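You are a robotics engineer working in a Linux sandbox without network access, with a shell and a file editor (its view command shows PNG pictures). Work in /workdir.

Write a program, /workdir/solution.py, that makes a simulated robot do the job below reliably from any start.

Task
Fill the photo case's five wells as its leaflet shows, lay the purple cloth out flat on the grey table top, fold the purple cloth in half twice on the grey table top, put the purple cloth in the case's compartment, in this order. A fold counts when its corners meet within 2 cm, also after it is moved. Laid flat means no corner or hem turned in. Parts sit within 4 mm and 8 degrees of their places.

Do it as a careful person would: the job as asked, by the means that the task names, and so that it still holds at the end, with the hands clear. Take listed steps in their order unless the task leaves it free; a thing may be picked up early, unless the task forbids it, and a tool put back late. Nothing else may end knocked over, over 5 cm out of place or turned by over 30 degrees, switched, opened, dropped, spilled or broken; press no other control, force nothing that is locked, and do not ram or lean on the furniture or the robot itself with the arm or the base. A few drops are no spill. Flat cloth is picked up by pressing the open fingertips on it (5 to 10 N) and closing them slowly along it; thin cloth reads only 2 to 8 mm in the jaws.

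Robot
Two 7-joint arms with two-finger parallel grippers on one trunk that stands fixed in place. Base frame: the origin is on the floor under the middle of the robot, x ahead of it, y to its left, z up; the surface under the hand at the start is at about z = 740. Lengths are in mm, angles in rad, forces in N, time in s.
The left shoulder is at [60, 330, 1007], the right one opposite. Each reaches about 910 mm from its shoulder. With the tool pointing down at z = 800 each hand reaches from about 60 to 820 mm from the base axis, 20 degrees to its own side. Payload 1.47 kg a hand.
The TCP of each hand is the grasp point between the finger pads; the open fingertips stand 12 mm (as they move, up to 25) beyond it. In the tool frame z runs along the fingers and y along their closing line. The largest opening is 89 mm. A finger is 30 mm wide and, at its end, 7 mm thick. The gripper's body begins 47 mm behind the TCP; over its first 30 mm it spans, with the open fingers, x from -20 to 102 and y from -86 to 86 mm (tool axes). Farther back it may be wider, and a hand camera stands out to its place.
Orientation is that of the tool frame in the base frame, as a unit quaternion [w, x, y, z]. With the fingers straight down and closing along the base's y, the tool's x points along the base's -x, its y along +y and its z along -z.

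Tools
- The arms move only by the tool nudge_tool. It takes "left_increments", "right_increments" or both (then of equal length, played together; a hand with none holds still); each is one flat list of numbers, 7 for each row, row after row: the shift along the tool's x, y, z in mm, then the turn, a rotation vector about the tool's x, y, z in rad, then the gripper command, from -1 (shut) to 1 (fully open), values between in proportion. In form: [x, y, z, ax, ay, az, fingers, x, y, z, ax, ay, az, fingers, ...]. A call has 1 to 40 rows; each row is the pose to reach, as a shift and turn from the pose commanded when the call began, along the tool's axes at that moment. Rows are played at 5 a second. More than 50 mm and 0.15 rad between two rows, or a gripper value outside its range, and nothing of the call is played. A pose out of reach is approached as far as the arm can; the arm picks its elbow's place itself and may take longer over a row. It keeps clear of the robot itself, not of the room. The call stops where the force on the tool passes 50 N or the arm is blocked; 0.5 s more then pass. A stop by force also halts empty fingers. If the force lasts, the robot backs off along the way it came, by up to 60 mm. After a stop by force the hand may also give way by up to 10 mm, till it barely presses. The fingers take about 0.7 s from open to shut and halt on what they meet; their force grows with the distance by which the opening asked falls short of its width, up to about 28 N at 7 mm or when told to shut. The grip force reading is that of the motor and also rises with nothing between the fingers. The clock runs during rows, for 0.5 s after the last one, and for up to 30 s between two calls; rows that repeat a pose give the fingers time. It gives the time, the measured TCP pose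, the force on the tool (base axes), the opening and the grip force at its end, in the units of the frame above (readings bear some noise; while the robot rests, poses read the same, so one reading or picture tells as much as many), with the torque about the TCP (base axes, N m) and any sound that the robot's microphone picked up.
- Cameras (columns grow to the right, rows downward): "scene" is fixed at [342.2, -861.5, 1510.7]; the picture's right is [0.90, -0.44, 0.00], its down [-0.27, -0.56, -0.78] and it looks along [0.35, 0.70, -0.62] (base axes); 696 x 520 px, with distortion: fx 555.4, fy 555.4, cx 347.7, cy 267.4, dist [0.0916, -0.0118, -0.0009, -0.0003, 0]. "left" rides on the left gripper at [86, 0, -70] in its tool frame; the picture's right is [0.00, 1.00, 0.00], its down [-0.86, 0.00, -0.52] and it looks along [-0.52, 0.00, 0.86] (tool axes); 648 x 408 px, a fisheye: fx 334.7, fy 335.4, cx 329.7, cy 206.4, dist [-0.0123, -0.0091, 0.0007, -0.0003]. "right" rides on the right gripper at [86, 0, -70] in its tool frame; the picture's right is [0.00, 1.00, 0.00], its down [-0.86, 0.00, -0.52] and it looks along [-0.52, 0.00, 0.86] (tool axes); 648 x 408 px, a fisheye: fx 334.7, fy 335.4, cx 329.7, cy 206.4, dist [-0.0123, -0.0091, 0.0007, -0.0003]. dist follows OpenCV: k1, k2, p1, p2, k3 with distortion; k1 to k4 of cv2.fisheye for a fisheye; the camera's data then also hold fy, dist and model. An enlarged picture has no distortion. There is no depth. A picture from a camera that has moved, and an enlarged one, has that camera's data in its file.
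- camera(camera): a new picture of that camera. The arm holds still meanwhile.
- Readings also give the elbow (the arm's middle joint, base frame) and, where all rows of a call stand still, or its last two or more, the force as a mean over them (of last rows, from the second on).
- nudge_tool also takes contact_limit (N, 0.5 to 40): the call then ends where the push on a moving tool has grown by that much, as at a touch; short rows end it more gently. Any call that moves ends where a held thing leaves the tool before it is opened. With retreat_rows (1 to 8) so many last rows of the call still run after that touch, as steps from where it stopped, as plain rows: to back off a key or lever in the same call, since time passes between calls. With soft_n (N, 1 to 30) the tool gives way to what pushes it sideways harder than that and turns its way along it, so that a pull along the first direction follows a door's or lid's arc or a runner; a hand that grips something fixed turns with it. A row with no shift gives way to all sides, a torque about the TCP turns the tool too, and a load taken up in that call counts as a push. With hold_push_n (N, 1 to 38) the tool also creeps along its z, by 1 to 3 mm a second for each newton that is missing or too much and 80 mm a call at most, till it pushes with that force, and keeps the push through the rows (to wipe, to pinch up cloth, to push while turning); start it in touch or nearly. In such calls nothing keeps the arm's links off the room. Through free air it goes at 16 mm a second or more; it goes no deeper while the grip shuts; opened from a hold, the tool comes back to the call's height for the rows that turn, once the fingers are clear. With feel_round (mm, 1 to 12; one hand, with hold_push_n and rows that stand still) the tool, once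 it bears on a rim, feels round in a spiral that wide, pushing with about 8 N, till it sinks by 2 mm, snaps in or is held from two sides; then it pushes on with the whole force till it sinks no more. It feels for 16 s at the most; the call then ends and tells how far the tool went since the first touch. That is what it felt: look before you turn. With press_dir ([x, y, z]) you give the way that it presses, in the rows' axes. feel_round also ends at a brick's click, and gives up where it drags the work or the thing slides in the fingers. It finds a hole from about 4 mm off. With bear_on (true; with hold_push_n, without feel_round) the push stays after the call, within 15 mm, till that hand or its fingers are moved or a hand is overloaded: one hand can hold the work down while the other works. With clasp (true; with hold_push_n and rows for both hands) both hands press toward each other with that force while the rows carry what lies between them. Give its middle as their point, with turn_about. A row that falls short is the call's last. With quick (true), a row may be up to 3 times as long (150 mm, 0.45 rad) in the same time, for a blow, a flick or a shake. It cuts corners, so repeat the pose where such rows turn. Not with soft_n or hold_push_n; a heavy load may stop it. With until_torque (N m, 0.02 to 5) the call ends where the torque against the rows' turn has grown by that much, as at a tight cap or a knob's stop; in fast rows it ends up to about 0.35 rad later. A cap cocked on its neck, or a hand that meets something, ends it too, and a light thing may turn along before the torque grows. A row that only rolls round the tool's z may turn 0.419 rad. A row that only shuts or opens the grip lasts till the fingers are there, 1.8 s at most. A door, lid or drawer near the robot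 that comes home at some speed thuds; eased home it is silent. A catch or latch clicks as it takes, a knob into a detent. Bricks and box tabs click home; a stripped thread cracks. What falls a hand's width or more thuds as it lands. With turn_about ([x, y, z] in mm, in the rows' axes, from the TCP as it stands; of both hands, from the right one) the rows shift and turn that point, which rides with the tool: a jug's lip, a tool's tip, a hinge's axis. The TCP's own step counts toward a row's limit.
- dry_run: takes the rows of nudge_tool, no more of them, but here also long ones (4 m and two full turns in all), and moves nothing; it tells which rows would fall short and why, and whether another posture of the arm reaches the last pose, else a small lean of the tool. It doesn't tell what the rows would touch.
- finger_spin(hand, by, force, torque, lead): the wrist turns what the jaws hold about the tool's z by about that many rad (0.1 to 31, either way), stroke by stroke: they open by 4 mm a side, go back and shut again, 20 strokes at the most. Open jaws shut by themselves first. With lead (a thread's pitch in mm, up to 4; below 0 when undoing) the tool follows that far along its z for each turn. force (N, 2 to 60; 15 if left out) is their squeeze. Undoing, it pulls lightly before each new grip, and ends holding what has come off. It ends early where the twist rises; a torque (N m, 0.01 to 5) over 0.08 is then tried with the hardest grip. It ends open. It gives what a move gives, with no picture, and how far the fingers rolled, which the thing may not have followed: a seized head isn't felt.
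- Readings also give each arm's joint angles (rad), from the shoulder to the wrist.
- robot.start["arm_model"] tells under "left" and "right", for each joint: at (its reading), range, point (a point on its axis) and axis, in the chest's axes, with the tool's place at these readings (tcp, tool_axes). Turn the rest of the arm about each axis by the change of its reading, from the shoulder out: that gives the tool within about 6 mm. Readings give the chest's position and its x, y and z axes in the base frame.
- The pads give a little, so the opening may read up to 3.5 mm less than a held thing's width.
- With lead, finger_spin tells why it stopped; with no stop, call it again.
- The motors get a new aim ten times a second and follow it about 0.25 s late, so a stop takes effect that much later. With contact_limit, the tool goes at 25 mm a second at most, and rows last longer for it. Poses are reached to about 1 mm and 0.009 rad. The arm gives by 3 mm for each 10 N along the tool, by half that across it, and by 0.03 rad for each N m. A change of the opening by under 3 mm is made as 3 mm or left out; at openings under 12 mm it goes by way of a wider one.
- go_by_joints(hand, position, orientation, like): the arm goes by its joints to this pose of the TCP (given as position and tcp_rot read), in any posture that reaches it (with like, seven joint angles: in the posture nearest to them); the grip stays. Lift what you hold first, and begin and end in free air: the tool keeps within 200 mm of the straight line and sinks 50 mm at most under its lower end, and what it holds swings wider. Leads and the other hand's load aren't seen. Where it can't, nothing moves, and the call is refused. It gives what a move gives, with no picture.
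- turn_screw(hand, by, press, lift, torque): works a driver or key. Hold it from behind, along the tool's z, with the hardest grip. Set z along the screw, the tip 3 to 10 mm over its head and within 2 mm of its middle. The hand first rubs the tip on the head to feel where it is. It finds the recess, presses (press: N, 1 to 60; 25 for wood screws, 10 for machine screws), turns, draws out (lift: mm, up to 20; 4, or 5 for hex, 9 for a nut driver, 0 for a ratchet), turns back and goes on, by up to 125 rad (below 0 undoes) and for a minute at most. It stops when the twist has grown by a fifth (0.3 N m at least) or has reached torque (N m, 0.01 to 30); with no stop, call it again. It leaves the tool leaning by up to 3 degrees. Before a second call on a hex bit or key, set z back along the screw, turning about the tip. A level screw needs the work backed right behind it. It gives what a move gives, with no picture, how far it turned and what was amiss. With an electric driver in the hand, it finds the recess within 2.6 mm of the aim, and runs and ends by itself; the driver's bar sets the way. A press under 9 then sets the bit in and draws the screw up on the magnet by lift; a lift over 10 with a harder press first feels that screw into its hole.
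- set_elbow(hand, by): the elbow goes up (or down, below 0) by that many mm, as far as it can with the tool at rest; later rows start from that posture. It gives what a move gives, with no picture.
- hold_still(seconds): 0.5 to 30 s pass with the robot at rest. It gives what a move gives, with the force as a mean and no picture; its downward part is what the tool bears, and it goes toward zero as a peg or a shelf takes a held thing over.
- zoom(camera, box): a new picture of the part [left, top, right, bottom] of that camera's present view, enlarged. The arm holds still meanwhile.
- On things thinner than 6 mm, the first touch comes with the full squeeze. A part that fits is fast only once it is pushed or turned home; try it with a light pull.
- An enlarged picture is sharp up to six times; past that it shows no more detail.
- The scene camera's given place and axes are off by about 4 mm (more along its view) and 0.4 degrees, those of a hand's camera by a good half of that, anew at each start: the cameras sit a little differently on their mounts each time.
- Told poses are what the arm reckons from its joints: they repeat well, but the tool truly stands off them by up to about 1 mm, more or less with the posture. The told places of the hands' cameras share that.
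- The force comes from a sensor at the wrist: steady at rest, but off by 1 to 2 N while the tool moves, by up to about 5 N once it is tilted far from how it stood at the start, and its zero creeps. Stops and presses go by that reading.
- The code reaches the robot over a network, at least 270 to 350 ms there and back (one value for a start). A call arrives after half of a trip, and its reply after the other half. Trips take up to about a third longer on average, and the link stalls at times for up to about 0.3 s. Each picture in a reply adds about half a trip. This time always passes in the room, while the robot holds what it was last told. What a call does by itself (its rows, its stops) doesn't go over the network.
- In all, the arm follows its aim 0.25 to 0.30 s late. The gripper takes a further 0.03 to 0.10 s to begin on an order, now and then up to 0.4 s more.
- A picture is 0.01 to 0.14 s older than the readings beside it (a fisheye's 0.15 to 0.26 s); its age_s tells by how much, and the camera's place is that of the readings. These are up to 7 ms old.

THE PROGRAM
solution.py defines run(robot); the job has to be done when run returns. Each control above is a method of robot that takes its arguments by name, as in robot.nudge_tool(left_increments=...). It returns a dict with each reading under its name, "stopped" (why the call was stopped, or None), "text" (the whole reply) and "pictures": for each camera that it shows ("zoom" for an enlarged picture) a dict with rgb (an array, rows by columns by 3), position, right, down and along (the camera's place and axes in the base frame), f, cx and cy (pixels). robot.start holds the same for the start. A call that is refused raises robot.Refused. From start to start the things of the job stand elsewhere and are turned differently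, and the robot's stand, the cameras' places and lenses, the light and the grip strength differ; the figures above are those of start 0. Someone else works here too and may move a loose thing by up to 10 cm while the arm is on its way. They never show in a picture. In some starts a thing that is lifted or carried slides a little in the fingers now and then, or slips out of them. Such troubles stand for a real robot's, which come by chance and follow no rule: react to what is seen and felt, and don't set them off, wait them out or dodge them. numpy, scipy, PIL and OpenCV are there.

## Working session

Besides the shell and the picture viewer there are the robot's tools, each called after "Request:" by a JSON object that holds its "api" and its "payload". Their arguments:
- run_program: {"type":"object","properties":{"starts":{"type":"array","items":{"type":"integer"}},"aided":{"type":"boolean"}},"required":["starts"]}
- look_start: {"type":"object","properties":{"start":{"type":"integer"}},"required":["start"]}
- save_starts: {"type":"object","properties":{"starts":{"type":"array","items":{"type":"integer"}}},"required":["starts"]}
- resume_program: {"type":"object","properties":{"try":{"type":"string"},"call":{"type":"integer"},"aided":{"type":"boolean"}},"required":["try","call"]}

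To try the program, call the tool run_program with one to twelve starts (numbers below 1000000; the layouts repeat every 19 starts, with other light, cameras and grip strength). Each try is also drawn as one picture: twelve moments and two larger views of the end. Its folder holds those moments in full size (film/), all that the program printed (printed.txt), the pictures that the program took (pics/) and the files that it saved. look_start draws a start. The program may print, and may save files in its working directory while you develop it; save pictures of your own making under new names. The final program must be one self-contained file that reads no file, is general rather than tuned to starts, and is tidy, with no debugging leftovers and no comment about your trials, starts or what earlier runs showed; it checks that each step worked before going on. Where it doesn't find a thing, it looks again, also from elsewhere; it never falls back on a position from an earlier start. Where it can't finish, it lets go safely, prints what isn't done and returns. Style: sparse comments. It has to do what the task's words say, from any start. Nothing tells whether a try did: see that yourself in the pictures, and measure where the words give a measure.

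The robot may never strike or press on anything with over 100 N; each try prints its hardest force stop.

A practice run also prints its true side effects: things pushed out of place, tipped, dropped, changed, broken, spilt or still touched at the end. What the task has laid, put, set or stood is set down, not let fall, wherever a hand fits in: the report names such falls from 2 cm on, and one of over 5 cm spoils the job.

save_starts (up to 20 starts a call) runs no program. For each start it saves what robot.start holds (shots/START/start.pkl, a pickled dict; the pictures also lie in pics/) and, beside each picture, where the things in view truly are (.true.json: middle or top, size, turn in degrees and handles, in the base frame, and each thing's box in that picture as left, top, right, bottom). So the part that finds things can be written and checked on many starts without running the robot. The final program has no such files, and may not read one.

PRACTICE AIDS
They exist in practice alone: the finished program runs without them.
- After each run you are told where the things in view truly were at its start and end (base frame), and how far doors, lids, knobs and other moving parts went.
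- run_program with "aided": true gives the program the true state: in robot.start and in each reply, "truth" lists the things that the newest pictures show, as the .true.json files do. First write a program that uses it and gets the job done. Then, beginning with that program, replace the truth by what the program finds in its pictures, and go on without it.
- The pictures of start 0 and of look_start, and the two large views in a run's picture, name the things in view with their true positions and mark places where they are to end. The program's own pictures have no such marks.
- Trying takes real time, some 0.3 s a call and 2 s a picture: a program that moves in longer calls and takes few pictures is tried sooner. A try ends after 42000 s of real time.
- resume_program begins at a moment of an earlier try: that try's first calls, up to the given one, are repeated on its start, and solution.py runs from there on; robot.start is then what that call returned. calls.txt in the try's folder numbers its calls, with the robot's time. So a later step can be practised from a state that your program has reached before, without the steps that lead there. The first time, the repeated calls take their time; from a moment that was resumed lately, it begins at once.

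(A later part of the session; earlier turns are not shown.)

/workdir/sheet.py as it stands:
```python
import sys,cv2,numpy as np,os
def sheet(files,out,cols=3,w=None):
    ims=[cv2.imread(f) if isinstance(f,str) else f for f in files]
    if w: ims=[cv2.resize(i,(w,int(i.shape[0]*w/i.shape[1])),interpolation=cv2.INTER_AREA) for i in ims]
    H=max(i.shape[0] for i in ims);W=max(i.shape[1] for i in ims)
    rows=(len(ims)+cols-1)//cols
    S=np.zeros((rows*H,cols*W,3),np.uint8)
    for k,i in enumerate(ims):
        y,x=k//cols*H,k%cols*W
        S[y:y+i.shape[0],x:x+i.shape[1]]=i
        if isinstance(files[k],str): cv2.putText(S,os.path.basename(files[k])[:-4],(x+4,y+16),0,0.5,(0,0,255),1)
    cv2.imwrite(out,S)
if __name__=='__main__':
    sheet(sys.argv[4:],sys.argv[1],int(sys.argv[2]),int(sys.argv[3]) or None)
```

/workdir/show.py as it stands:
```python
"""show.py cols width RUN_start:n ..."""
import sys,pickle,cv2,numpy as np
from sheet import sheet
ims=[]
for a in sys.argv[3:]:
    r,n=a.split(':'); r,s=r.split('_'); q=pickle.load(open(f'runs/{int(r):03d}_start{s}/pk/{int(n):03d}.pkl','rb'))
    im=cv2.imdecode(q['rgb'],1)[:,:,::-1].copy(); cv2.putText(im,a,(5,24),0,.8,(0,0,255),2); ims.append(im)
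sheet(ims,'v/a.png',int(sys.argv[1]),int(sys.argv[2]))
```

Request:
{"api": "run_program", "payload": {"starts": [188,189,190,191,192,193,194,195,196,197,198,199], "aided": true}}

```text
start 188: the program ran to its end; ended at 535 s after 281 calls; force stops 0; side effects: none; picture: runs/067_start188/film.png
truly, at the start (base frame, mm): orange photo case middle [557.0, -100.0, 753.0], turned -78.0 degrees; puck light middle [578.0, -294.0, 765.0], turned 83.0 degrees; macro lens middle [323.0, -325.0, 768.0], turned -90.0 degrees; ball head middle [387.0, -325.0, 777.0], turned -90.0 degrees; putty pot middle [442.0, -264.0, 756.0], turned -174.0 degrees; lens spray middle [472.0, -341.0, 780.0], turned -49.0 degrees; purple cloth middle [453.0, 97.0, 759.0], its own corners [[447.0, 213.0, 741.0], [514.0, 94.0, 742.0], [367.0, -1.0, 741.0], [404.0, 4.0, 796.0]], 22% lying open; grey table top top [648.0, 40.0, 740.0], turned 90.0 degrees; case's compartment top [612.0, -88.0, 745.0], turned -78.0 degrees; narrow plywood board middle [455.0, -325.0, 744.0], turned -90.0 degrees
truly, at the end (base frame, mm): orange photo case middle [557.0, -100.0, 753.0], turned -78.0 degrees; puck light middle [438.0, -57.0, 768.0], turned 127.0 degrees; macro lens middle [426.0, -129.0, 771.0], turned -136.0 degrees; ball head middle [486.0, -124.0, 780.0], turned -37.0 degrees; putty pot middle [441.0, -197.0, 770.0], turned 139.0 degrees; lens spray middle [499.0, -184.0, 783.0], turned -35.0 degrees; purple cloth middle [426.0, 137.0, 751.0], its own corners [[469.0, 259.0, 741.0], [507.0, 94.0, 742.0], [327.0, 28.0, 741.0], [369.0, 180.0, 753.0]], 44% lying open; grey table top top [648.0, 40.0, 740.0], turned 90.0 degrees; case's compartment top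 [612.0, -88.0, 745.0], turned -78.0 degrees; narrow plywood board middle [455.0, -325.0, 744.0], turned -90.0 degrees; cross coupler middle [595.0, -485.0, 753.0], turned -45.0 degrees; teal gear motor middle [595.0, -586.0, 758.0], turned -90.0 degrees; nylon spacer middle [690.0, -480.0, 758.0], turned -90.0 degrees; nylon spacer middle [690.0, -510.0, 758.0], turned -90.0 degrees; brass thumb nut middle [690.0, -540.0, 754.0], turned -90.0 degrees; pin rack middle [690.0, -525.0, 747.0], turned -90.0 degrees
Done: the wells are filled and the cloth lies folded in the compartment.

start 189: the program ran to its end; ended at 128 s after 66 calls; force stops 0; side effects: none; picture: runs/067_start189/film.png
truly, at the start (base frame, mm): orange photo case middle [560.0, -205.0, 753.0], turned -80.0 degrees; puck light middle [673.0, -425.0, 765.0], turned -90.0 degrees; macro lens middle [423.0, -425.0, 768.0], turned -90.0 degrees; ball head middle [503.0, -445.0, 777.0], turned -176.0 degrees; putty pot middle [599.0, -436.0, 767.0], turned -134.0 degrees; lens spray middle [525.0, -399.0, 780.0], turned -179.0 degrees; purple cloth middle [487.0, 62.0, 758.0], its own corners [[499.0, 198.0, 741.0], [534.0, 68.0, 741.0], [380.0, 5.0, 761.0], [390.0, 9.0, 741.0]], 23% lying open; grey table top top [749.0, -60.0, 740.0], turned 90.0 degrees; case's compartment top [616.0, -196.0, 745.0], turned -80.0 degrees
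truly, at the end (base frame, mm): orange photo case middle [560.0, -205.0, 753.0], turned -80.0 degrees; puck light middle [443.0, -157.0, 768.0], turned -122.0 degrees; macro lens middle [428.0, -229.0, 777.0], turned -83.0 degrees; ball head middle [503.0, -445.0, 777.0], turned -176.0 degrees; putty pot middle [599.0, -436.0, 767.0], turned -134.0 degrees; lens spray middle [525.0, -399.0, 780.0], turned -179.0 degrees; purple cloth middle [487.0, 62.0, 758.0], its own corners [[499.0, 198.0, 741.0], [534.0, 68.0, 741.0], [380.0, 5.0, 761.0], [390.0, 9.0, 741.0]], 23% lying open; grey table top top [749.0, -60.0, 740.0], turned 90.0 degrees; case's compartment top [616.0, -196.0, 745.0], turned -80.0 degrees; narrow plywood board middle [555.0, -425.0, 744.0], turned -90.0 degrees
Stopped: the macro lens cannot be gripped where it is. Not done: fill the wells, lay the cloth flat, fold the cloth, fold the cloth again, put the cloth in the compartment.

start 190: the program ran to its end; ended at 537 s after 276 calls; force stops 0; side effects: none; picture: runs/067_start190/film.png
truly, at the start (base frame, mm): orange photo case middle [561.0, -133.0, 753.0], turned -84.0 degrees; puck light middle [625.0, -392.0, 765.0], turned -102.0 degrees; macro lens middle [380.0, -341.0, 768.0], turned -102.0 degrees; ball head middle [435.0, -373.0, 777.0], turned 132.0 degrees; putty pot middle [562.0, -387.0, 767.0], turned -48.0 degrees; lens spray middle [497.0, -365.0, 780.0], turned -102.0 degrees; purple cloth middle [423.0, 136.0, 759.0], its own corners [[456.0, 253.0, 741.0], [487.0, 131.0, 741.0], [344.0, 104.0, 741.0], [334.0, 107.0, 741.0]], 25% lying open; grey table top top [699.0, -10.0, 740.0], turned 90.0 degrees; case's compartment top [617.0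, -127.0, 745.0], turned -84.0 degrees; narrow plywood board middle [510.0, -368.0, 744.0], turned -102.0 degrees
truly, at the end (base frame, mm): orange photo case middle [561.0, -133.0, 753.0], turned -84.0 degrees; puck light middle [447.0, -76.0, 768.0], turned -108.0 degrees; macro lens middle [427.0, -147.0, 771.0], turned -102.0 degrees; ball head middle [487.0, -148.0, 780.0], turned 161.0 degrees; putty pot middle [433.0, -217.0, 770.0], turned 13.0 degrees; lens spray middle [493.0, -210.0, 783.0], turned 32.0 degrees; purple cloth middle [437.0, 126.0, 756.0], its own corners [[475.0, 252.0, 741.0], [492.0, 125.0, 741.0], [348.0, 103.0, 741.0], [346.0, 115.0, 741.0]], 26% lying open; grey table top top [699.0, -10.0, 740.0], turned 90.0 degrees; case's compartment top [617.0, -127.0, 745.0], turned -84.0 degrees; narrow plywood board middle [510.0, -368.0, 744.0], turned -102.0 degrees; cross coupler middle [645.0, -535.0, 753.0], turned -45.0 degrees; teal gear motor middle [645.0, -636.0, 758.0], turned -90.0 degrees
Done: the wells are filled and the cloth lies folded in the compartment.

start 191: the program ran to its end; ended at 608 s after 314 calls; force stops 0; side effects: none; picture: runs/067_start191/film.png
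truly, at the start (base frame, mm): orange photo case middle [572.0, -289.0, 753.0], turned -99.0 degrees; puck light middle [625.0, -537.0, 765.0], turned -96.0 degrees; macro lens middle [376.0, -512.0, 768.0], turned -96.0 degrees; ball head middle [439.0, -518.0, 777.0], turned -96.0 degrees; putty pot middle [551.0, -530.0, 767.0], turned -96.0 degrees; lens spray middle [494.0, -524.0, 780.0], turned -96.0 degrees; purple cloth middle [436.0, -91.0, 761.0], its own corners [[423.0, 28.0, 741.0], [506.0, -63.0, 741.0], [377.0, -218.0, 740.0], [378.0, -183.0, 752.0]], 22% lying open; grey table top top [699.0, -160.0, 740.0], turned 90.0 degrees; case's compartment top [627.0, -297.0, 745.0], turned -99.0 degrees; narrow plywood board middle [507.0, -525.0, 744.0], turned -96.0 degrees
truly, at the end (base frame, mm): orange photo case middle [572.0, -289.0, 753.0], turned -99.0 degrees; puck light middle [475.0, -206.0, 768.0], turned -87.0 degrees; macro lens middle [440.0, -269.0, 771.0], turned -73.0 degrees; ball head middle [496.0, -285.0, 780.0], turned -66.0 degrees; putty pot middle [428.0, -338.0, 770.0], turned -177.0 degrees; lens spray middle [487.0, -347.0, 783.0], turned -100.0 degrees; purple cloth middle [436.0, -91.0, 761.0], its own corners [[423.0, 28.0, 741.0], [506.0, -63.0, 741.0], [377.0, -218.0, 740.0], [378.0, -183.0, 752.0]], 22% lying open; grey table top top [699.0, -160.0, 740.0], turned 90.0 degrees; case's compartment top [627.0, -297.0, 745.0], turned -99.0 degrees; narrow plywood board middle [507.0, -525.0, 744.0], turned -96.0 degrees
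Done: the wells are filled and the cloth lies folded in the compartment.

start 192: the program ran to its end; ended at 624 s after 300 calls; force stops 0; side effects: none; picture: runs/067_start192/film.png
truly, at the start (base frame, mm): orange photo case middle [480.0, -259.0, 753.0], turned -80.0 degrees; puck light middle [572.0, -470.0, 765.0], turned -87.0 degrees; macro lens middle [322.0, -484.0, 768.0], turned -87.0 degrees; ball head middle [386.0, -481.0, 777.0], turned -87.0 degrees; putty pot middle [463.0, -485.0, 767.0], turned -143.0 degrees; lens spray middle [414.0, -410.0, 762.0], turned -175.0 degrees; purple cloth middle [369.0, -30.0, 757.0], its own corners [[383.0, 95.0, 741.0], [422.0, -28.0, 741.0], [264.0, -122.0, 757.0], [232.0, -77.0, 723.0]], 29% lying open; grey table top top [649.0, -110.0, 740.0], turned 90.0 degrees; case's compartment top [535.0, -250.0, 745.0], turned -80.0 degrees; narrow plywood board middle [454.0, -477.0, 744.0], turned -87.0 degrees; cross coupler middle [595.0, -635.0, 753.0], turned -45.0 degrees
truly, at the end (base frame, mm): orange photo case middle [480.0, -259.0, 753.0], turned -80.0 degrees; puck light middle [362.0, -211.0, 768.0], turned 64.0 degrees; macro lens middle [347.0, -282.0, 771.0], turned -159.0 degrees; ball head middle [407.0, -280.0, 780.0], turned -26.0 degrees; putty pot middle [358.0, -350.0, 770.0], turned 158.0 degrees; lens spray middle [417.0, -342.0, 783.0], turned 146.0 degrees; purple cloth middle [369.0, -30.0, 757.0], its own corners [[383.0, 95.0, 741.0], [422.0, -28.0, 741.0], [264.0, -122.0, 757.0], [232.0, -77.0, 723.0]], 29% lying open; grey table top top [649.0, -110.0, 740.0], turned 90.0 degrees; case's compartment top [535.0, -250.0, 745.0], turned -80.0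 degrees; narrow plywood board middle [454.0, -477.0, 744.0], turned -87.0 degrees; cross coupler middle [595.0, -635.0, 753.0], turned -45.0 degrees
Done: the wells are filled and the cloth lies folded in the compartment.

start 193: the program ran to its end; ended at 603 s after 298 calls; force stops 0; side effects: none; picture: runs/067_start193/film.png
truly, at the start (base frame, mm): orange photo case middle [478.0, -64.0, 753.0], turned -26.0 degrees; puck light middle [455.0, -406.0, 765.0], turned -51.0 degrees; macro lens middle [288.0, -347.0, 768.0], turned 82.0 degrees; ball head middle [282.0, -410.0, 777.0], turned 7.0 degrees; putty pot middle [458.0, -302.0, 756.0], turned 6.0 degrees; lens spray middle [357.0, -366.0, 780.0], turned -177.0 degrees; purple cloth middle [359.0, 141.0, 759.0], its own corners [[376.0, 259.0, 741.0], [438.0, 158.0, 741.0], [296.0, 77.0, 762.0], [389.0, 100.0, 791.0]], 22% lying open; grey table top top [599.0, -10.0, 740.0], turned 90.0 degrees; case's compartment top [503.0, -13.0, 745.0], turned -26.0 degrees; narrow plywood board middle [405.0, -375.0, 744.0], turned -90.0 degrees
truly, at the end (base frame, mm): orange photo case middle [478.0, -63.0, 753.0], turned -26.0 degrees; puck light middle [370.0, -131.0, 768.0], turned -28.0 degrees; macro lens middle [420.0, -184.0, 771.0], turned -4.0 degrees; ball head middle [599.0, -260.0, 754.0], turned 70.0 degrees; putty pot middle [458.0, -302.0, 756.0], turned 6.0 degrees; lens spray middle [357.0, -366.0, 780.0], turned -177.0 degrees; purple cloth middle [359.0, 141.0, 759.0], its own corners [[376.0, 259.0, 741.0], [438.0, 158.0, 741.0], [296.0, 77.0, 762.0], [389.0, 100.0, 791.0]], 22% lying open; grey table top top [599.0, -10.0, 740.0], turned 90.0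 degrees; case's compartment top [503.0, -13.0, 745.0], turned -26.0 degrees; narrow plywood board middle [405.0, -375.0, 744.0], turned -90.0 degrees; cross coupler middle [545.0, -535.0, 753.0], turned -45.0 degrees; teal gear motor middle [545.0, -636.0, 758.0], turned -90.0 degrees; nylon spacer middle [640.0, -530.0, 758.0], turned -90.0 degrees; nylon spacer middle [640.0, -560.0, 758.0], turned -90.0 degrees; brass thumb nut middle [640.0, -590.0, 754.0], turned -90.0 degrees; pin rack middle [640.0, -575.0, 747.0], turned -90.0 degrees
Stopped: the ball head could not be put in its well. Not done: fill the wells, lay the cloth flat, fold the cloth, fold the cloth again, put the cloth in the compartment.

start 194: the program ran to its end; ended at 109 s after 58 calls; force stops 0; side effects: none; picture: runs/067_start194/film.png
truly, at the start (base frame, mm): orange photo case middle [520.0, -154.0, 753.0], turned -93.0 degrees; puck light middle [528.0, -390.0, 765.0], turned -93.0 degrees; macro lens middle [278.0, -377.0, 768.0], turned -93.0 degrees; ball head middle [342.0, -380.0, 777.0], turned -93.0 degrees; putty pot middle [454.0, -386.0, 767.0], turned -93.0 degrees; lens spray middle [378.0, -309.0, 751.0], turned 177.0 degrees; purple cloth middle [398.0, 168.0, 758.0], its own corners [[426.0, 287.0, 741.0], [479.0, 178.0, 741.0], [343.0, 120.0, 761.0], [383.0, 94.0, 757.0]], 23% lying open; grey table top top [599.0, -10.0, 740.0], turned 90.0 degrees; case's compartment top [576.0, -157.0, 745.0], turned -93.0 degrees; narrow plywood board middle [410.0, -384.0, 744.0], turned -93.0 degrees; photo kit leaflet middle [844.0, -202.0, 873.0], turned -88.0 degrees; nylon spacer middle [640.0, -530.0, 758.0], turned -90.0 degrees;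 cross coupler middle [545.0, -535.0, 753.0], turned -45.0 degrees; roller post middle [715.0, -508.0, 760.0], turned -90.0 degrees; nylon spacer middle [640.0, -560.0, 758.0], turned -90.0 degrees; roller post middle [715.0, -556.0, 760.0], turned -90.0 degrees
truly, at the end (base frame, mm): orange photo case middle [520.0, -154.0, 753.0], turned -93.0 degrees; puck light middle [480.0, -295.0, 766.0], turned 178.0 degrees; macro lens middle [278.0, -377.0, 768.0], turned -93.0 degrees; ball head middle [342.0, -380.0, 777.0], turned -93.0 degrees; putty pot middle [454.0, -386.0, 767.0], turned -93.0 degrees; lens spray middle [378.0, -309.0, 751.0], turned 177.0 degrees; purple cloth middle [398.0, 168.0, 758.0], its own corners [[426.0, 287.0, 741.0], [479.0, 178.0, 741.0], [343.0, 120.0, 761.0], [383.0, 94.0, 757.0]], 23% lying open; grey table top top [599.0, -10.0, 740.0], turned 90.0 degrees; case's compartment top [576.0, -157.0, 745.0], turned -93.0 degrees; narrow plywood board middle [410.0, -384.0, 744.0], turned -93.0 degrees; cross coupler middle [545.0, -535.0, 753.0], turned -45.0 degrees; teal gear motor middle [545.0, -636.0, 758.0], turned -90.0 degrees; nylon spacer middle [640.0, -530.0, 758.0], turned -90.0 degrees; nylon spacer middle [640.0, -560.0, 758.0], turned -90.0 degrees; brass thumb nut middle [640.0, -590.0, 754.0], turned -90.0 degrees; pin rack middle [640.0, -575.0, 747.0], turned -90.0 degrees
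Stopped: the right hand cannot get a view of [  99. -356.  771.]. Not done: fill the wells, lay the cloth flat, fold the cloth, fold the cloth again, put the cloth in the compartment.

start 195: the program ran to its end; ended at 483 s after 246 calls; force stops 0; side effects: none; picture: runs/067_start195/film.png
truly, at the start (base frame, mm): orange photo case middle [382.0, -108.0, 753.0], turned 10.0 degrees; puck light middle [524.0, -384.0, 765.0], turned -105.0 degrees; macro lens middle [278.0, -398.0, 768.0], turned -89.0 degrees; ball head middle [353.0, -347.0, 777.0], turned 7.0 degrees; putty pot middle [453.0, -371.0, 767.0], turned -89.0 degrees; lens spray middle [396.0, -372.0, 780.0], turned -89.0 degrees; purple cloth middle [376.0, 159.0, 761.0], its own corners [[392.0, 261.0, 741.0], [427.0, 128.0, 741.0], [279.0, 91.0, 769.0], [278.0, 98.0, 741.0]], 24% lying open; grey table top top [599.0, -10.0, 740.0], turned 90.0 degrees; case's compartment top [372.0, -53.0, 745.0], turned 10.0 degrees; narrow plywood board middle [409.0, -372.0, 744.0], turned -89.0 degrees
truly, at the end (base frame, mm): orange photo case middle [383.0, -109.0, 753.0], turned 10.0 degrees; puck light middle [335.0, -226.0, 768.0], turned -75.0 degrees; macro lens middle [408.0, -240.0, 771.0], turned 143.0 degrees; ball head middle [404.0, -181.0, 780.0], turned 58.0 degrees; putty pot middle [476.0, -229.0, 770.0], turned -140.0 degrees; lens spray middle [465.0, -171.0, 783.0], turned -73.0 degrees; purple cloth middle [376.0, 159.0, 761.0], its own corners [[392.0, 261.0, 741.0], [427.0, 128.0, 741.0], [279.0, 91.0, 769.0], [278.0, 98.0, 741.0]], 24% lying open; grey table top top [599.0, -10.0, 740.0], turned 90.0 degrees; case's compartment top [373.0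, -53.0, 745.0], turned 10.0 degrees; narrow plywood board middle [409.0, -372.0, 744.0], turned -89.0 degrees; cross coupler middle [545.0, -535.0, 753.0], turned -45.0 degrees; teal gear motor middle [545.0, -636.0, 758.0], turned -90.0 degrees; nylon spacer middle [640.0, -530.0, 758.0], turned -90.0 degrees; nylon spacer middle [640.0, -560.0, 758.0], turned -90.0 degrees; brass thumb nut middle [640.0, -590.0, 754.0], turned -90.0 degrees; pin rack middle [640.0, -575.0, 747.0], turned -90.0 degrees
Done: the wells are filled and the cloth lies folded in the compartment.

start 196: the program ran to its end; ended at 572 s after 288 calls; force stops 0; side effects: none; picture: runs/067_start196/film.png
truly, at the start (base frame, mm): orange photo case middle [514.0, -195.0, 753.0], turned -104.0 degrees; puck light middle [578.0, -427.0, 765.0], turned -96.0 degrees; macro lens middle [331.0, -426.0, 768.0], turned -14.0 degrees; ball head middle [394.0, -436.0, 777.0], turned -147.0 degrees; putty pot middle [505.0, -419.0, 767.0], turned -96.0 degrees; lens spray middle [450.0, -428.0, 780.0], turned 75.0 degrees; purple cloth middle [400.0, 36.0, 761.0], its own corners [[368.0, 158.0, 741.0], [453.0, 47.0, 741.0], [312.0, -51.0, 745.0], [341.0, -30.0, 741.0]], 25% lying open; grey table top top [649.0, -60.0, 740.0], turned 90.0 degrees; case's compartment top [569.0, -209.0, 745.0], turned -104.0 degrees; narrow plywood board middle [461.0, -414.0, 744.0], turned -96.0 degrees
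truly, at the end (base frame, mm): orange photo case middle [514.0, -195.0, 753.0], turned -104.0 degrees; puck light middle [426.0, -105.0, 768.0], turned -126.0 degrees; macro lens middle [384.0, -163.0, 771.0], turned -21.0 degrees; ball head middle [439.0, -185.0, 780.0], turned -131.0 degrees; putty pot middle [366.0, -231.0, 770.0], turned -158.0 degrees; lens spray middle [424.0, -246.0, 783.0], turned 52.0 degrees; purple cloth middle [400.0, 36.0, 761.0], its own corners [[368.0, 158.0, 741.0], [453.0, 47.0, 741.0], [312.0, -51.0, 745.0], [341.0, -30.0, 741.0]], 25% lying open; grey table top top [649.0, -60.0, 740.0], turned 90.0 degrees; case's compartment top [569.0, -209.0, 745.0], turned -104.0 degrees; narrow plywood board middle [461.0, -414.0, 744.0], turned -96.0 degrees; cross coupler middle [595.0, -585.0, 753.0], turned -45.0 degrees; teal gear motor middle [595.0, -686.0, 758.0], turned -90.0 degrees; nylon spacer middle [690.0, -580.0, 758.0], turned -90.0 degrees
Done: the wells are filled and the cloth lies folded in the compartment.

start 197: the program ran to its end; ended at 116 s after 59 calls; force stops 0; side effects: none; picture: runs/067_start197/film.png
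truly, at the start (base frame, mm): orange photo case middle [445.0, -109.0, 753.0], turned -45.0 degrees; puck light middle [519.0, -400.0, 765.0], turned 2.0 degrees; macro lens middle [275.0, -394.0, 768.0], turned 136.0 degrees; ball head middle [337.0, -375.0, 777.0], turned -90.0 degrees; putty pot middle [438.0, -408.0, 767.0], turned 1.0 degrees; lens spray middle [410.0, -364.0, 780.0], turned -70.0 degrees; purple cloth middle [377.0, 144.0, 759.0], its own corners [[387.0, 256.0, 741.0], [435.0, 139.0, 741.0], [269.0, 68.0, 741.0], [364.0, 52.0, 782.0]], 23% lying open; grey table top top [599.0, -10.0, 740.0], turned 90.0 degrees; case's compartment top [485.0, -70.0, 745.0], turned -45.0 degrees; narrow plywood board middle [405.0, -375.0, 744.0], turned -90.0 degrees; cross coupler middle [545.0, -535.0, 753.0], turned -45.0 degrees; nylon spacer middle [640.0, -530.0, 758.0], turned -90.0 degrees; nylon spacer middle [640.0, -560.0, 758.0], turned -90.0 degrees; roller post middle [715.0, -508.0, 760.0], turned -90.0 degrees; pin rack middle [640.0, -575.0, 747.0], turned -90.0 degrees; brass thumb nut middle [640.0, -590.0, 754.0], turned -90.0 degrees
truly, at the end (base frame, mm): orange photo case middle [445.0, -109.0, 753.0], turned -45.0 degrees; puck light middle [468.0, -310.0, 758.0], turned 70.0 degrees; macro lens middle [275.0, -394.0, 768.0], turned 136.0 degrees; ball head middle [337.0, -375.0, 777.0], turned -90.0 degrees; putty pot middle [438.0, -408.0, 767.0], turned 1.0 degrees; lens spray middle [410.0, -364.0, 780.0], turned -70.0 degrees; purple cloth middle [377.0, 144.0, 759.0], its own corners [[387.0, 256.0, 741.0], [435.0, 139.0, 741.0], [269.0, 68.0, 741.0], [364.0, 52.0, 782.0]], 23% lying open; grey table top top [599.0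, -10.0, 740.0], turned 90.0 degrees; case's compartment top [485.0, -70.0, 745.0], turned -45.0 degrees; narrow plywood board middle [405.0, -375.0, 744.0], turned -90.0 degrees; cross coupler middle [545.0, -535.0, 753.0], turned -45.0 degrees; teal gear motor middle [545.0, -636.0, 758.0], turned -90.0 degrees; nylon spacer middle [640.0, -530.0, 758.0], turned -90.0 degrees; nylon spacer middle [640.0, -560.0, 758.0], turned -90.0 degrees; brass thumb nut middle [640.0, -590.0, 754.0], turned -90.0 degrees; pin rack middle [640.0, -575.0, 747.0], turned -90.0 degrees
Stopped: the right hand cannot get a view of [ 104. -305.  771.]. Not done: fill the wells, lay the cloth flat, fold the cloth, fold the cloth again, put the cloth in the compartment.

start 198: the program ran to its end; ended at 641 s after 318 calls; force stops 0; side effects: none; picture: runs/067_start198/film.png
truly, at the start (base frame, mm): orange photo case middle [563.0, -163.0, 753.0], turned 89.0 degrees; puck light middle [625.0, -403.0, 765.0], turned -148.0 degrees; macro lens middle [373.0, -375.0, 768.0], turned -90.0 degrees; ball head middle [455.0, -292.0, 766.0], turned -69.0 degrees; putty pot middle [549.0, -375.0, 767.0], turned -90.0 degrees; lens spray middle [597.0, -299.0, 762.0], turned -177.0 degrees; purple cloth middle [420.0, 127.0, 758.0], its own corners [[447.0, 248.0, 741.0], [481.0, 125.0, 741.0], [297.0, 87.0, 760.0], [389.0, 33.0, 790.0]], 24% lying open; grey table top top [699.0, -10.0, 740.0], turned 90.0 degrees; case's compartment top [507.0, -162.0, 745.0], turned 89.0 degrees; narrow plywood board middle [505.0, -375.0, 744.0], turned -90.0 degrees
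truly, at the end (base frame, mm): orange photo case middle [563.0, -163.0, 753.0], turned 89.0 degrees; puck light middle [671.0, -234.0, 768.0], turned -112.0 degrees; macro lens middle [697.0, -165.0, 771.0], turned -73.0 degrees; ball head middle [640.0, -155.0, 780.0], turned 163.0 degrees; putty pot middle [700.0, -96.0, 770.0], turned -65.0 degrees; lens spray middle [641.0, -94.0, 783.0], turned -158.0 degrees; purple cloth middle [421.0, 127.0, 757.0], its own corners [[447.0, 248.0, 741.0], [482.0, 126.0, 741.0], [297.0, 87.0, 760.0], [389.0, 33.0, 790.0]], 24% lying open; grey table top top [699.0, -10.0, 740.0], turned 90.0 degrees; case's compartment top [507.0, -162.0, 745.0], turned 89.0 degrees; narrow plywood board middle [505.0, -375.0, 744.0], turned -90.0 degrees; cross coupler middle [645.0, -535.0, 753.0], turned -45.0 degrees; teal gear motor middle [645.0, -636.0, 758.0], turned -90.0 degrees
Done: the wells are filled and the cloth lies folded in the compartment.

start 199: the program ran to its end; ended at 115 s after 56 calls; force stops 0; side effects: none; picture: runs/067_start199/film.png
truly, at the start (base frame, mm): orange photo case middle [425.0, -301.0, 753.0], turned -75.0 degrees; puck light middle [523.0, -525.0, 765.0], turned -90.0 degrees; macro lens middle [279.0, -502.0, 768.0], turned -112.0 degrees; ball head middle [337.0, -525.0, 777.0], turned -90.0 degrees; putty pot middle [449.0, -525.0, 767.0], turned -90.0 degrees; lens spray middle [352.0, -456.0, 751.0], turned 137.0 degrees; purple cloth middle [388.0, 1.0, 760.0], its own corners [[395.0, 116.0, 741.0], [452.0, -10.0, 741.0], [312.0, -42.0, 741.0], [317.0, -38.0, 741.0]], 23% lying open; grey table top top [599.0, -160.0, 740.0], turned 90.0 degrees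; case's compartment top [479.0, -286.0, 745.0], turned -75.0 degrees; narrow plywood board middle [405.0, -525.0, 744.0], turned -90.0 degrees
truly, at the end (base frame, mm): orange photo case middle [425.0, -301.0, 753.0], turned -75.0 degrees; puck light middle [448.0, -473.0, 762.0], turned 121.0 degrees; macro lens middle [279.0, -502.0, 768.0], turned -112.0 degrees; ball head middle [337.0, -525.0, 777.0], turned -90.0 degrees; putty pot middle [449.0, -525.0, 767.0], turned -90.0 degrees; lens spray middle [352.0, -456.0, 751.0], turned 137.0 degrees; purple cloth middle [388.0, 1.0, 760.0], its own corners [[395.0, 116.0, 741.0], [452.0, -10.0, 741.0], [312.0, -42.0, 741.0], [317.0, -38.0, 741.0]], 23% lying open; grey table top top [599.0, -160.0, 740.0], turned 90.0 degrees; case's compartment top [479.0, -286.0, 745.0], turned -75.0 degrees; narrow plywood board middle [405.0, -525.0, 744.0], turned -90.0 degrees; cross coupler middle [545.0, -685.0, 753.0], turned -45.0 degrees
Stopped: the right hand cannot get a view of [ 113. -323.  771.]. Not done: fill the wells, lay the cloth flat, fold the cloth, fold the cloth again, put the cloth in the compartment.
```

```bash
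cd /workdir; for s in 189 193 194 197 199; do echo "== $s"; grep -v "^\[" runs/067_start$s/log.txt | grep -v "seated?\|  well \|depth\|at grip" | sed -n '/DROP/,$p' | cut -c1-200 | head -70; done
```

```text
== 189
DROP puck light [450.9, -170.4] -55.2
  inspect puck light [444.2, -163.5, 777.0] 19.4 77.7 [443.0, -163.0, 776.0]
  grasp [443.0, -157.9, 799.2] -78.0 11.0 12.2 70.0
  held [1.0, 1.0, 0.3] 0.8 84.5
  inspect macro lens [424.8, -425.5, 769.0] 0.2 80.3 [423.0, -425.0, 768.0]
  grasp [424.8, -425.5, 791.3] -180.0 0.0 20.6 56.5
DROP macro lens [440.0, -225.2] -47.4
  inspect macro lens [428.6, -229.3, 777.4] 60.5 59.0 [428.0, -229.0, 777.0]
STOPPED the macro lens cannot be gripped where it is
END 0 128.2
== 193
DROP puck light [382.2, -119.2] -45.5
  inspect puck light [372.4, -125.8, 776.2] 19.8 74.0 [372.0, -124.0, 776.0]
  grasp [371.0, -128.7, 798.6] 64.7 0.0 14.2 70.0
  held [-0.2, -0.2, 2.8] 0.7 80.7
  inspect macro lens [288.5, -347.8, 768.5] 0.6 87.7 [288.0, -347.0, 768.0]
  grasp [290.1, -341.8, 793.8] 75.0 15.0 11.5 56.5
DROP macro lens [391.3, -219.6] 7.3
  inspect macro lens [419.9, -185.1, 771.0] 0.0 0.0 [353.0, -271.0, 759.0]
  spotted macro lens [([197.0, -368.0], 36), ([193.0, 120.0], 35), ([190.0, -38.0], 35), ([483.0, -217.0], 62), ([422.0, -185.0], 73), ([285.0, -406.0], 31), ([454.0, -135.0], 46), ([511.0, -165.0], 2
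  spotted ball head [([281.0, -413.0], 44)]
  spotted putty pot [([459.0, -304.0], 65)]
  spotted lens spray [([357.0, -369.0], 60)]
  inspect macro lens [197.3, -367.9, 766.9] 0.0 0.0 [353.0, -271.0, 759.0]
  inspect macro lens [193.4, 120.4, 766.9] 0.0 0.0 [353.0, -271.0, 759.0]
  inspect macro lens [189.8, -37.6, 759.2] 0.0 0.0 [353.0, -271.0, 759.0]
  spotted macro lens [([189.0, -145.0], 39), ([99.0, -78.0], 23), ([480.0, -221.0], 51), ([462.0, 94.0], 16), ([181.0, 133.0], 38), ([419.0, -192.0], 64), ([452.0, -144.0], 37), ([514.0, -159.0], 22)]
  spotted ball head [([292.0, -404.0], 24)]
  spotted putty pot [([460.0, -304.0], 59)]
  spotted lens spray [([358.0, -368.0], 58)]
  inspect macro lens [188.5, -144.8, 759.2] 0.0 0.0 [353.0, -271.0, 759.0]
  inspect macro lens [98.8, -77.5, 766.9] 0.0 0.0 [353.0, -271.0, 759.0]
  inspect macro lens [480.1, -220.9, 785.0] 0.0 0.0 [353.0, -271.0, 759.0]
  spotted macro lens [([353.0, -263.0], 41), ([455.0, -124.0], 42), ([286.0, -404.0], 27), ([424.0, -175.0], 65), ([459.0, -299.0], 23), ([511.0, -147.0], 31), ([484.0, -209.0], 53), ([528.0, -146.0],
  spotted ball head [([294.0, -393.0], 40), ([462.0, -278.0], 27)]
  spotted putty pot [([458.0, -306.0], 58)]
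  spotted lens spray [([355.0, -370.0], 66)]
  inspect macro lens [352.8, -272.2, 759.0] 178.1 65.9 [353.0, -271.0, 759.0]
  grasp [348.6, -265.0, 769.9] -60.0 33.0 13.3 56.5
  stand at [595.0, -260.0, 740.0] -80.0 90 56.2
  held [0.1, 0.9, -0.1] 2.1 98.5
  inspect macro lens [596.4, -261.6, 760.0] 90.8 64.2 [596.0, -260.0, 759.0]
  grasp [594.9, -254.0, 774.2] -79.3 22.0 20.2 56.5
  stand at [595.0, -260.0, 740.0] 80.0 0 68.9
  held [4.8, -0.1, -1.3] 4.3 83.2
  inspect macro lens [595.8, -260.5, 759.8] 0.3 77.2 [596.0, -259.0, 759.0]
  grasp [595.8, -260.5, 782.1] -210.0 0.0 32.4 56.5
  held [-0.4, 1.1, 1.1] 0.4 79.8
  room [593.5, -12.0] [477.2, -65.7] 64.0 [336.8, 67.7]
  inspect macro lens [419.6, -186.1, 771.7] 6.8 68.4 [420.0, -184.0, 771.0]
  inspect ball head [282.2, -410.7, 776.8] 0.2 86.7 [282.0, -410.0, 777.0]
  grasp [283.9, -404.4, 793.9] 75.0 15.0 15.6 47.0
DROP ball head [395.9, -225.4] 11.1
  inspect ball head [417.6, -158.3, 765.4] 10.2 16.6 [280.0, -206.0, 755.0]
  spotted ball head [([269.0, -203.0], 64), ([422.0, -186.0], 25)]
  spotted putty pot [([459.0, -304.0], 63)]
  spotted lens spray [([357.0, -369.0], 62)]
  inspect ball head [255.6, -201.8, 754.2] 91.5 53.4 [280.0, -206.0, 755.0]
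  grasp [260.6, -203.0, 770.1] -13.1 11.0 16.3 47.0
  stand at [595.0, -260.0, 740.0] -40.0 90 12.5
  held [-13.1, 0.2, 8.7] 6.3 38.4
  inspect ball head [603.0, -267.2, 755.2] 91.3 77.0 [603.0, -267.0, 755.0]
  grasp [603.8, -267.9, 771.1] -221.1 11.0 17.3 47.0
  stand at [595.0, -260.0, 740.0] -200.0 90 9.6
  held [-0.1, 0.7, 0.6] 1.4 98.8
  inspect ball head [596.1, -259.1, 755.4] 89.0 83.1 [596.0, -258.0, 755.0]
  grasp [597.1, -259.5, 771.2] -199.9 11.0 17.3 47.0
  stand at [595.0, -260.0, 740.0] -200.0 90 12.1
  held [-0.7, 1.0, 0.6] 1.0 97.8
  inspect ball head [596.6, -260.4, 754.6] 89.2 83.4 [596.0, -259.0, 754.0]
  grasp [597.6, -260.8, 770.3] -199.8 11.0 16.5 47.0
  stand at [595.0, -260.0, 740.0] -200.0 90 11.8
  held [-0.7, 1.1, 0.7] 0.6 94.1
  inspect ball head [596.8, -259.8, 754.7] 89.3 83.9 [597.0, -259.0, 754.0]
  grasp [597.8, -260.2, 770.5] -199.3 11.0 16.3 47.0
  stand at [595.0, -260.0, 740.0] -200.0 90 11.8
  held [-1.0, 0.7, -0.0] 0.6 94.8
  inspect ball head [597.9, -255.2, 754.2] 89.3 82.5 [598.0, -254.0, 754.0]
  grasp [598.9, -255.6, 769.9] -199.8 11.0 15.1 47.0
  stand at [595.0, -260.0, 740.0] -200.0 90 11.8
  held [-0.5, 0.8, -0.4] 0.5 93.1
== 194
DROP puck light [482.4, -263.9] 4.0
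  inspect puck light [417.7, -35.3, 757.3] 3.7 6.4 [480.0, -295.0, 766.0]
  spotted puck light [([640.0, -432.0], 40), ([236.0, -355.0], 36), ([603.0, -434.0], 34), ([304.0, -434.0], 34), ([480.0, -306.0], 33), ([238.0, 115.0], 28), ([528.0, -444.0], 27), ([628.0, -25.0], 2
  spotted macro lens [([280.0, -375.0], 47), ([195.0, -369.0], 42), ([484.0, -262.0], 38), ([390.0, -148.0], 67), ([384.0, -215.0], 54), ([413.0, -88.0], 52), ([445.0, -163.0], 42), ([346.0, -377.0], 
  spotted ball head [([349.0, -369.0], 33), ([284.0, -370.0], 40)]
  spotted putty pot [([454.0, -385.0], 67)]
  spotted lens spray [([381.0, -306.0], 67)]
  inspect puck light [622.8, -423.7, 781.0] 38.2 12.8 [480.0, -295.0, 766.0]
  inspect puck light [227.9, -383.5, 748.4] 3.8 11.2 [480.0, -295.0, 766.0]
  inspect puck light [589.6, -396.4, 727.5] 11.4 10.5 [480.0, -295.0, 766.0]
  spotted puck light [([228.0, -437.0], 46), ([294.0, -440.0], 40), ([99.0, -356.0], 37), ([227.0, 118.0], 36), ([558.0, -23.0], 34), ([310.0, 112.0], 31), ([611.0, 132.0], 24), ([224.0, -347.0], 42)]
  spotted macro lens [([189.0, -151.0], 45), ([194.0, -224.0], 43), ([183.0, -427.0], 38), ([180.0, 128.0], 35), ([187.0, -332.0], 33), ([386.0, -155.0], 45), ([381.0, -223.0], 36), ([436.0, -170.0], 
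  spotted ball head [([281.0, -376.0], 58)]
  spotted putty pot [([454.0, -386.0], 74)]
  spotted lens spray [([378.0, -311.0], 68), ([380.0, -311.0], 67)]
  inspect puck light [224.3, -394.2, 752.6] 6.7 12.8 [480.0, -295.0, 766.0]
  inspect puck light [255.1, -441.5, 760.6] 10.8 12.6 [480.0, -295.0, 766.0]
STOPPED the right hand cannot get a view of [  99. -356.  771.]
END 0 108.5
== 197
DROP puck light [434.8, -289.6] 11.9
  inspect puck light [286.6, -116.2, 800.5] 41.4 17.7 [468.0, -310.0, 758.0]
  spotted puck light [([468.0, -309.0], 59), ([634.0, -430.0], 36), ([412.0, 58.0], 35), ([235.0, -370.0], 35), ([282.0, 89.0], 30), ([626.0, -18.0], 29), ([614.0, -135.0], 29), ([298.0, -437.0], 29)]
  spotted macro lens [([282.0, -387.0], 55), ([339.0, -373.0], 51), ([197.0, -42.0], 38), ([357.0, -203.0], 67), ([404.0, -251.0], 58), ([325.0, -145.0], 51), ([396.0, -168.0], 41), ([440.0, -207.0], 
  spotted ball head [([338.0, -374.0], 47), ([280.0, -385.0], 38)]
  spotted putty pot [([438.0, -417.0], 69)]
  spotted lens spray [([410.0, -363.0], 63)]
  inspect puck light [467.1, -310.5, 760.4] 3.9 45.2 [468.0, -310.0, 758.0]
  inspect puck light [586.6, -434.7, 753.7] 1.9 6.1 [468.0, -310.0, 758.0]
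  inspect puck light [404.0, 68.6, 765.7] 6.7 20.1 [468.0, -310.0, 758.0]
  spotted puck light [([232.0, -438.0], 41), ([470.0, -308.0], 66), ([104.0, -305.0], 34), ([226.0, -353.0], 33), ([305.0, -441.0], 31), ([437.0, 72.0], 30), ([232.0, 136.0], 27), ([578.0, 35.0], 24)]
  spotted macro lens [([276.0, -395.0], 59), ([188.0, -139.0], 41), ([182.0, 146.0], 38), ([353.0, -211.0], 66), ([399.0, -258.0], 60), ([325.0, -149.0], 54), ([399.0, -182.0], 37), ([435.0, -226.0], 
  spotted ball head [([278.0, -393.0], 58), ([344.0, -371.0], 24), ([442.0, -388.0], 22)]
  spotted putty pot [([440.0, -410.0], 75)]
  spotted lens spray [([411.0, -365.0], 44)]
  inspect puck light [219.4, -404.0, 751.0] 0.7 19.3 [468.0, -310.0, 758.0]
  inspect puck light [467.1, -310.5, 760.2] 4.7 47.9 [468.0, -310.0, 758.0]
STOPPED the right hand cannot get a view of [ 104. -305.  771.]
END 0 116.0
== 199
DROP puck light [428.2, -411.4] 1.1
  inspect puck light [248.2, -250.4, 757.2] 13.8 14.3 [448.0, -473.0, 762.0]
  spotted puck light [([243.0, -201.0], 37), ([644.0, -583.0], 36), ([237.0, -371.0], 34), ([303.0, -582.0], 32), ([484.0, -588.0], 30), ([370.0, -585.0], 29), ([232.0, -528.0], 24), ([620.0, -274.0],
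  spotted macro lens [([283.0, -498.0], 53), ([197.0, -206.0], 39), ([196.0, -39.0], 34), ([311.0, -335.0], 59), ([314.0, -269.0], 56), ([321.0, -401.0], 50), ([346.0, -515.0], 32), ([355.0, -329.0], 
  spotted ball head [([345.0, -514.0], 39), ([283.0, -492.0], 35)]
  spotted putty pot [([451.0, -524.0], 57)]
  spotted lens spray [([353.0, -456.0], 62)]
  inspect puck light [234.5, -208.5, 752.1] 10.2 11.4 [448.0, -473.0, 762.0]
  inspect puck light [657.8, -604.8, 745.5] 87.0 13.0 [448.0, -473.0, 762.0]
  inspect puck light [231.9, -330.6, 745.0] 9.0 13.0 [448.0, -473.0, 762.0]
  spotted puck light [([236.0, -591.0], 36), ([113.0, -323.0], 31), ([293.0, -593.0], 29), ([233.0, -41.0], 29), ([351.0, -595.0], 27), ([606.0, -40.0], 16), ([231.0, -357.0], 32), ([251.0, -209.0], 2
  spotted macro lens [([281.0, -502.0], 55), ([189.0, -298.0], 39), ([186.0, -33.0], 34), ([302.0, -344.0], 62), ([310.0, -276.0], 58), ([320.0, -408.0], 54), ([357.0, -342.0], 38), ([375.0, -390.0], 
  spotted ball head [([283.0, -502.0], 47), ([343.0, -521.0], 31)]
  spotted putty pot [([449.0, -524.0], 75)]
  spotted lens spray [([353.0, -457.0], 67)]
  inspect puck light [263.9, -598.1, 756.7] 9.8 17.0 [448.0, -473.0, 762.0]
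STOPPED the right hand cannot get a view of [ 113. -323.  771.]
END 0 114.9
```

```bash
cd /workdir; for s in 194 197 199; do grep -n -A12 DROP runs/067_start$s/log.txt | grep "camera" | cut -c1-60; done; grep -B4 "inspect puck light \[467" runs/067_start197/log.txt | grep zoom | cut -c1-30
```

```text
42-[31] zoom {camera: right, box: [217.0, 47.0, 443.0, 270.0
44-[33] zoom {camera: right, box: [217.0, 47.0, 443.0, 270.0
47-[35] camera {camera: right} real=1.1/76
42-[31] zoom {camera: right, box: [218.0, 48.0, 444.0, 271.0
44-[33] zoom {camera: right, box: [217.0, 47.0, 442.0, 270.0
47-[35] camera {camera: right} real=1.0/78
42-[31] zoom {camera: right, box: [217.0, 48.0, 442.0, 270.0
44-[33] zoom {camera: right, box: [218.0, 48.0, 444.0, 270.0
47-[35] camera {camera: right} real=1.1/80
[37] zoom {camera: right, box:
[39] zoom {camera: right, box:
[56] zoom {camera: right, box:
[58] zoom {camera: right, box:
```

```bash
cd /workdir; python3 show.py 3 520 67_194:35 67_199:35 67_197:35 67_197:37 67_197:39 67_197:56
```

```text
(no output)
```

View /workdir/v/a.png

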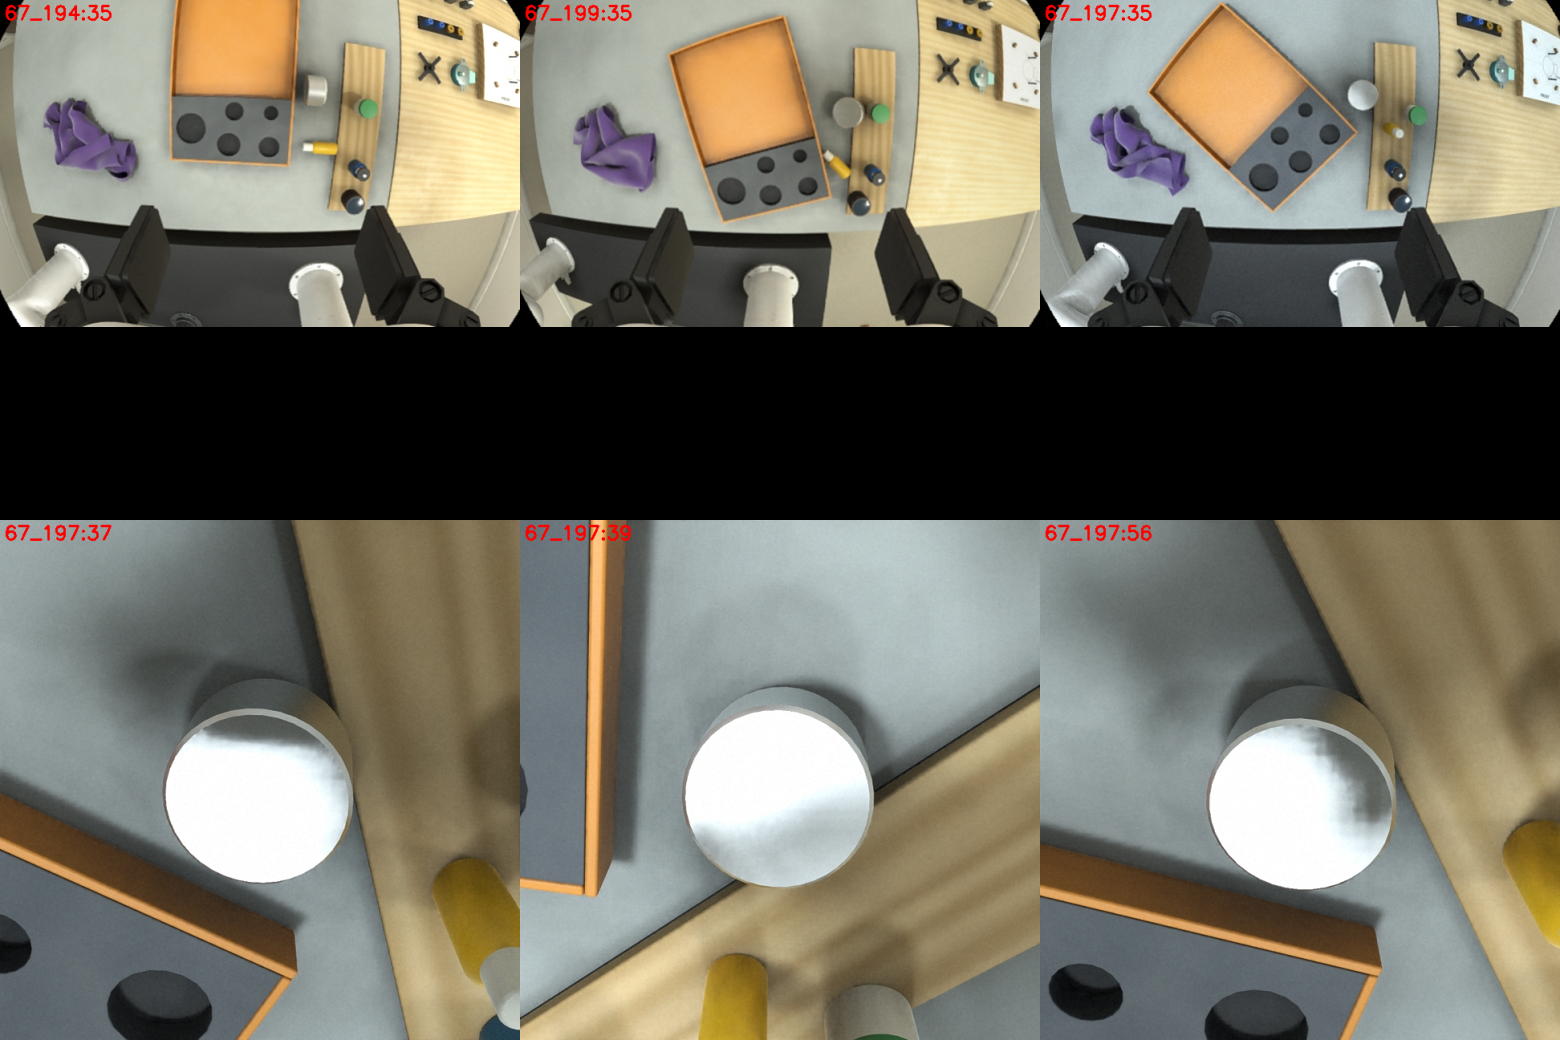

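```bash
cd /workdir; python3 show.py 4 380 53_89:18 53_89:20 53_93:18 53_93:20 66_185:19 66_185:21 53_88:119 53_88:121 66_182:18 66_182:20 47_71:19 47_71:21
```

```text
(no output)
```

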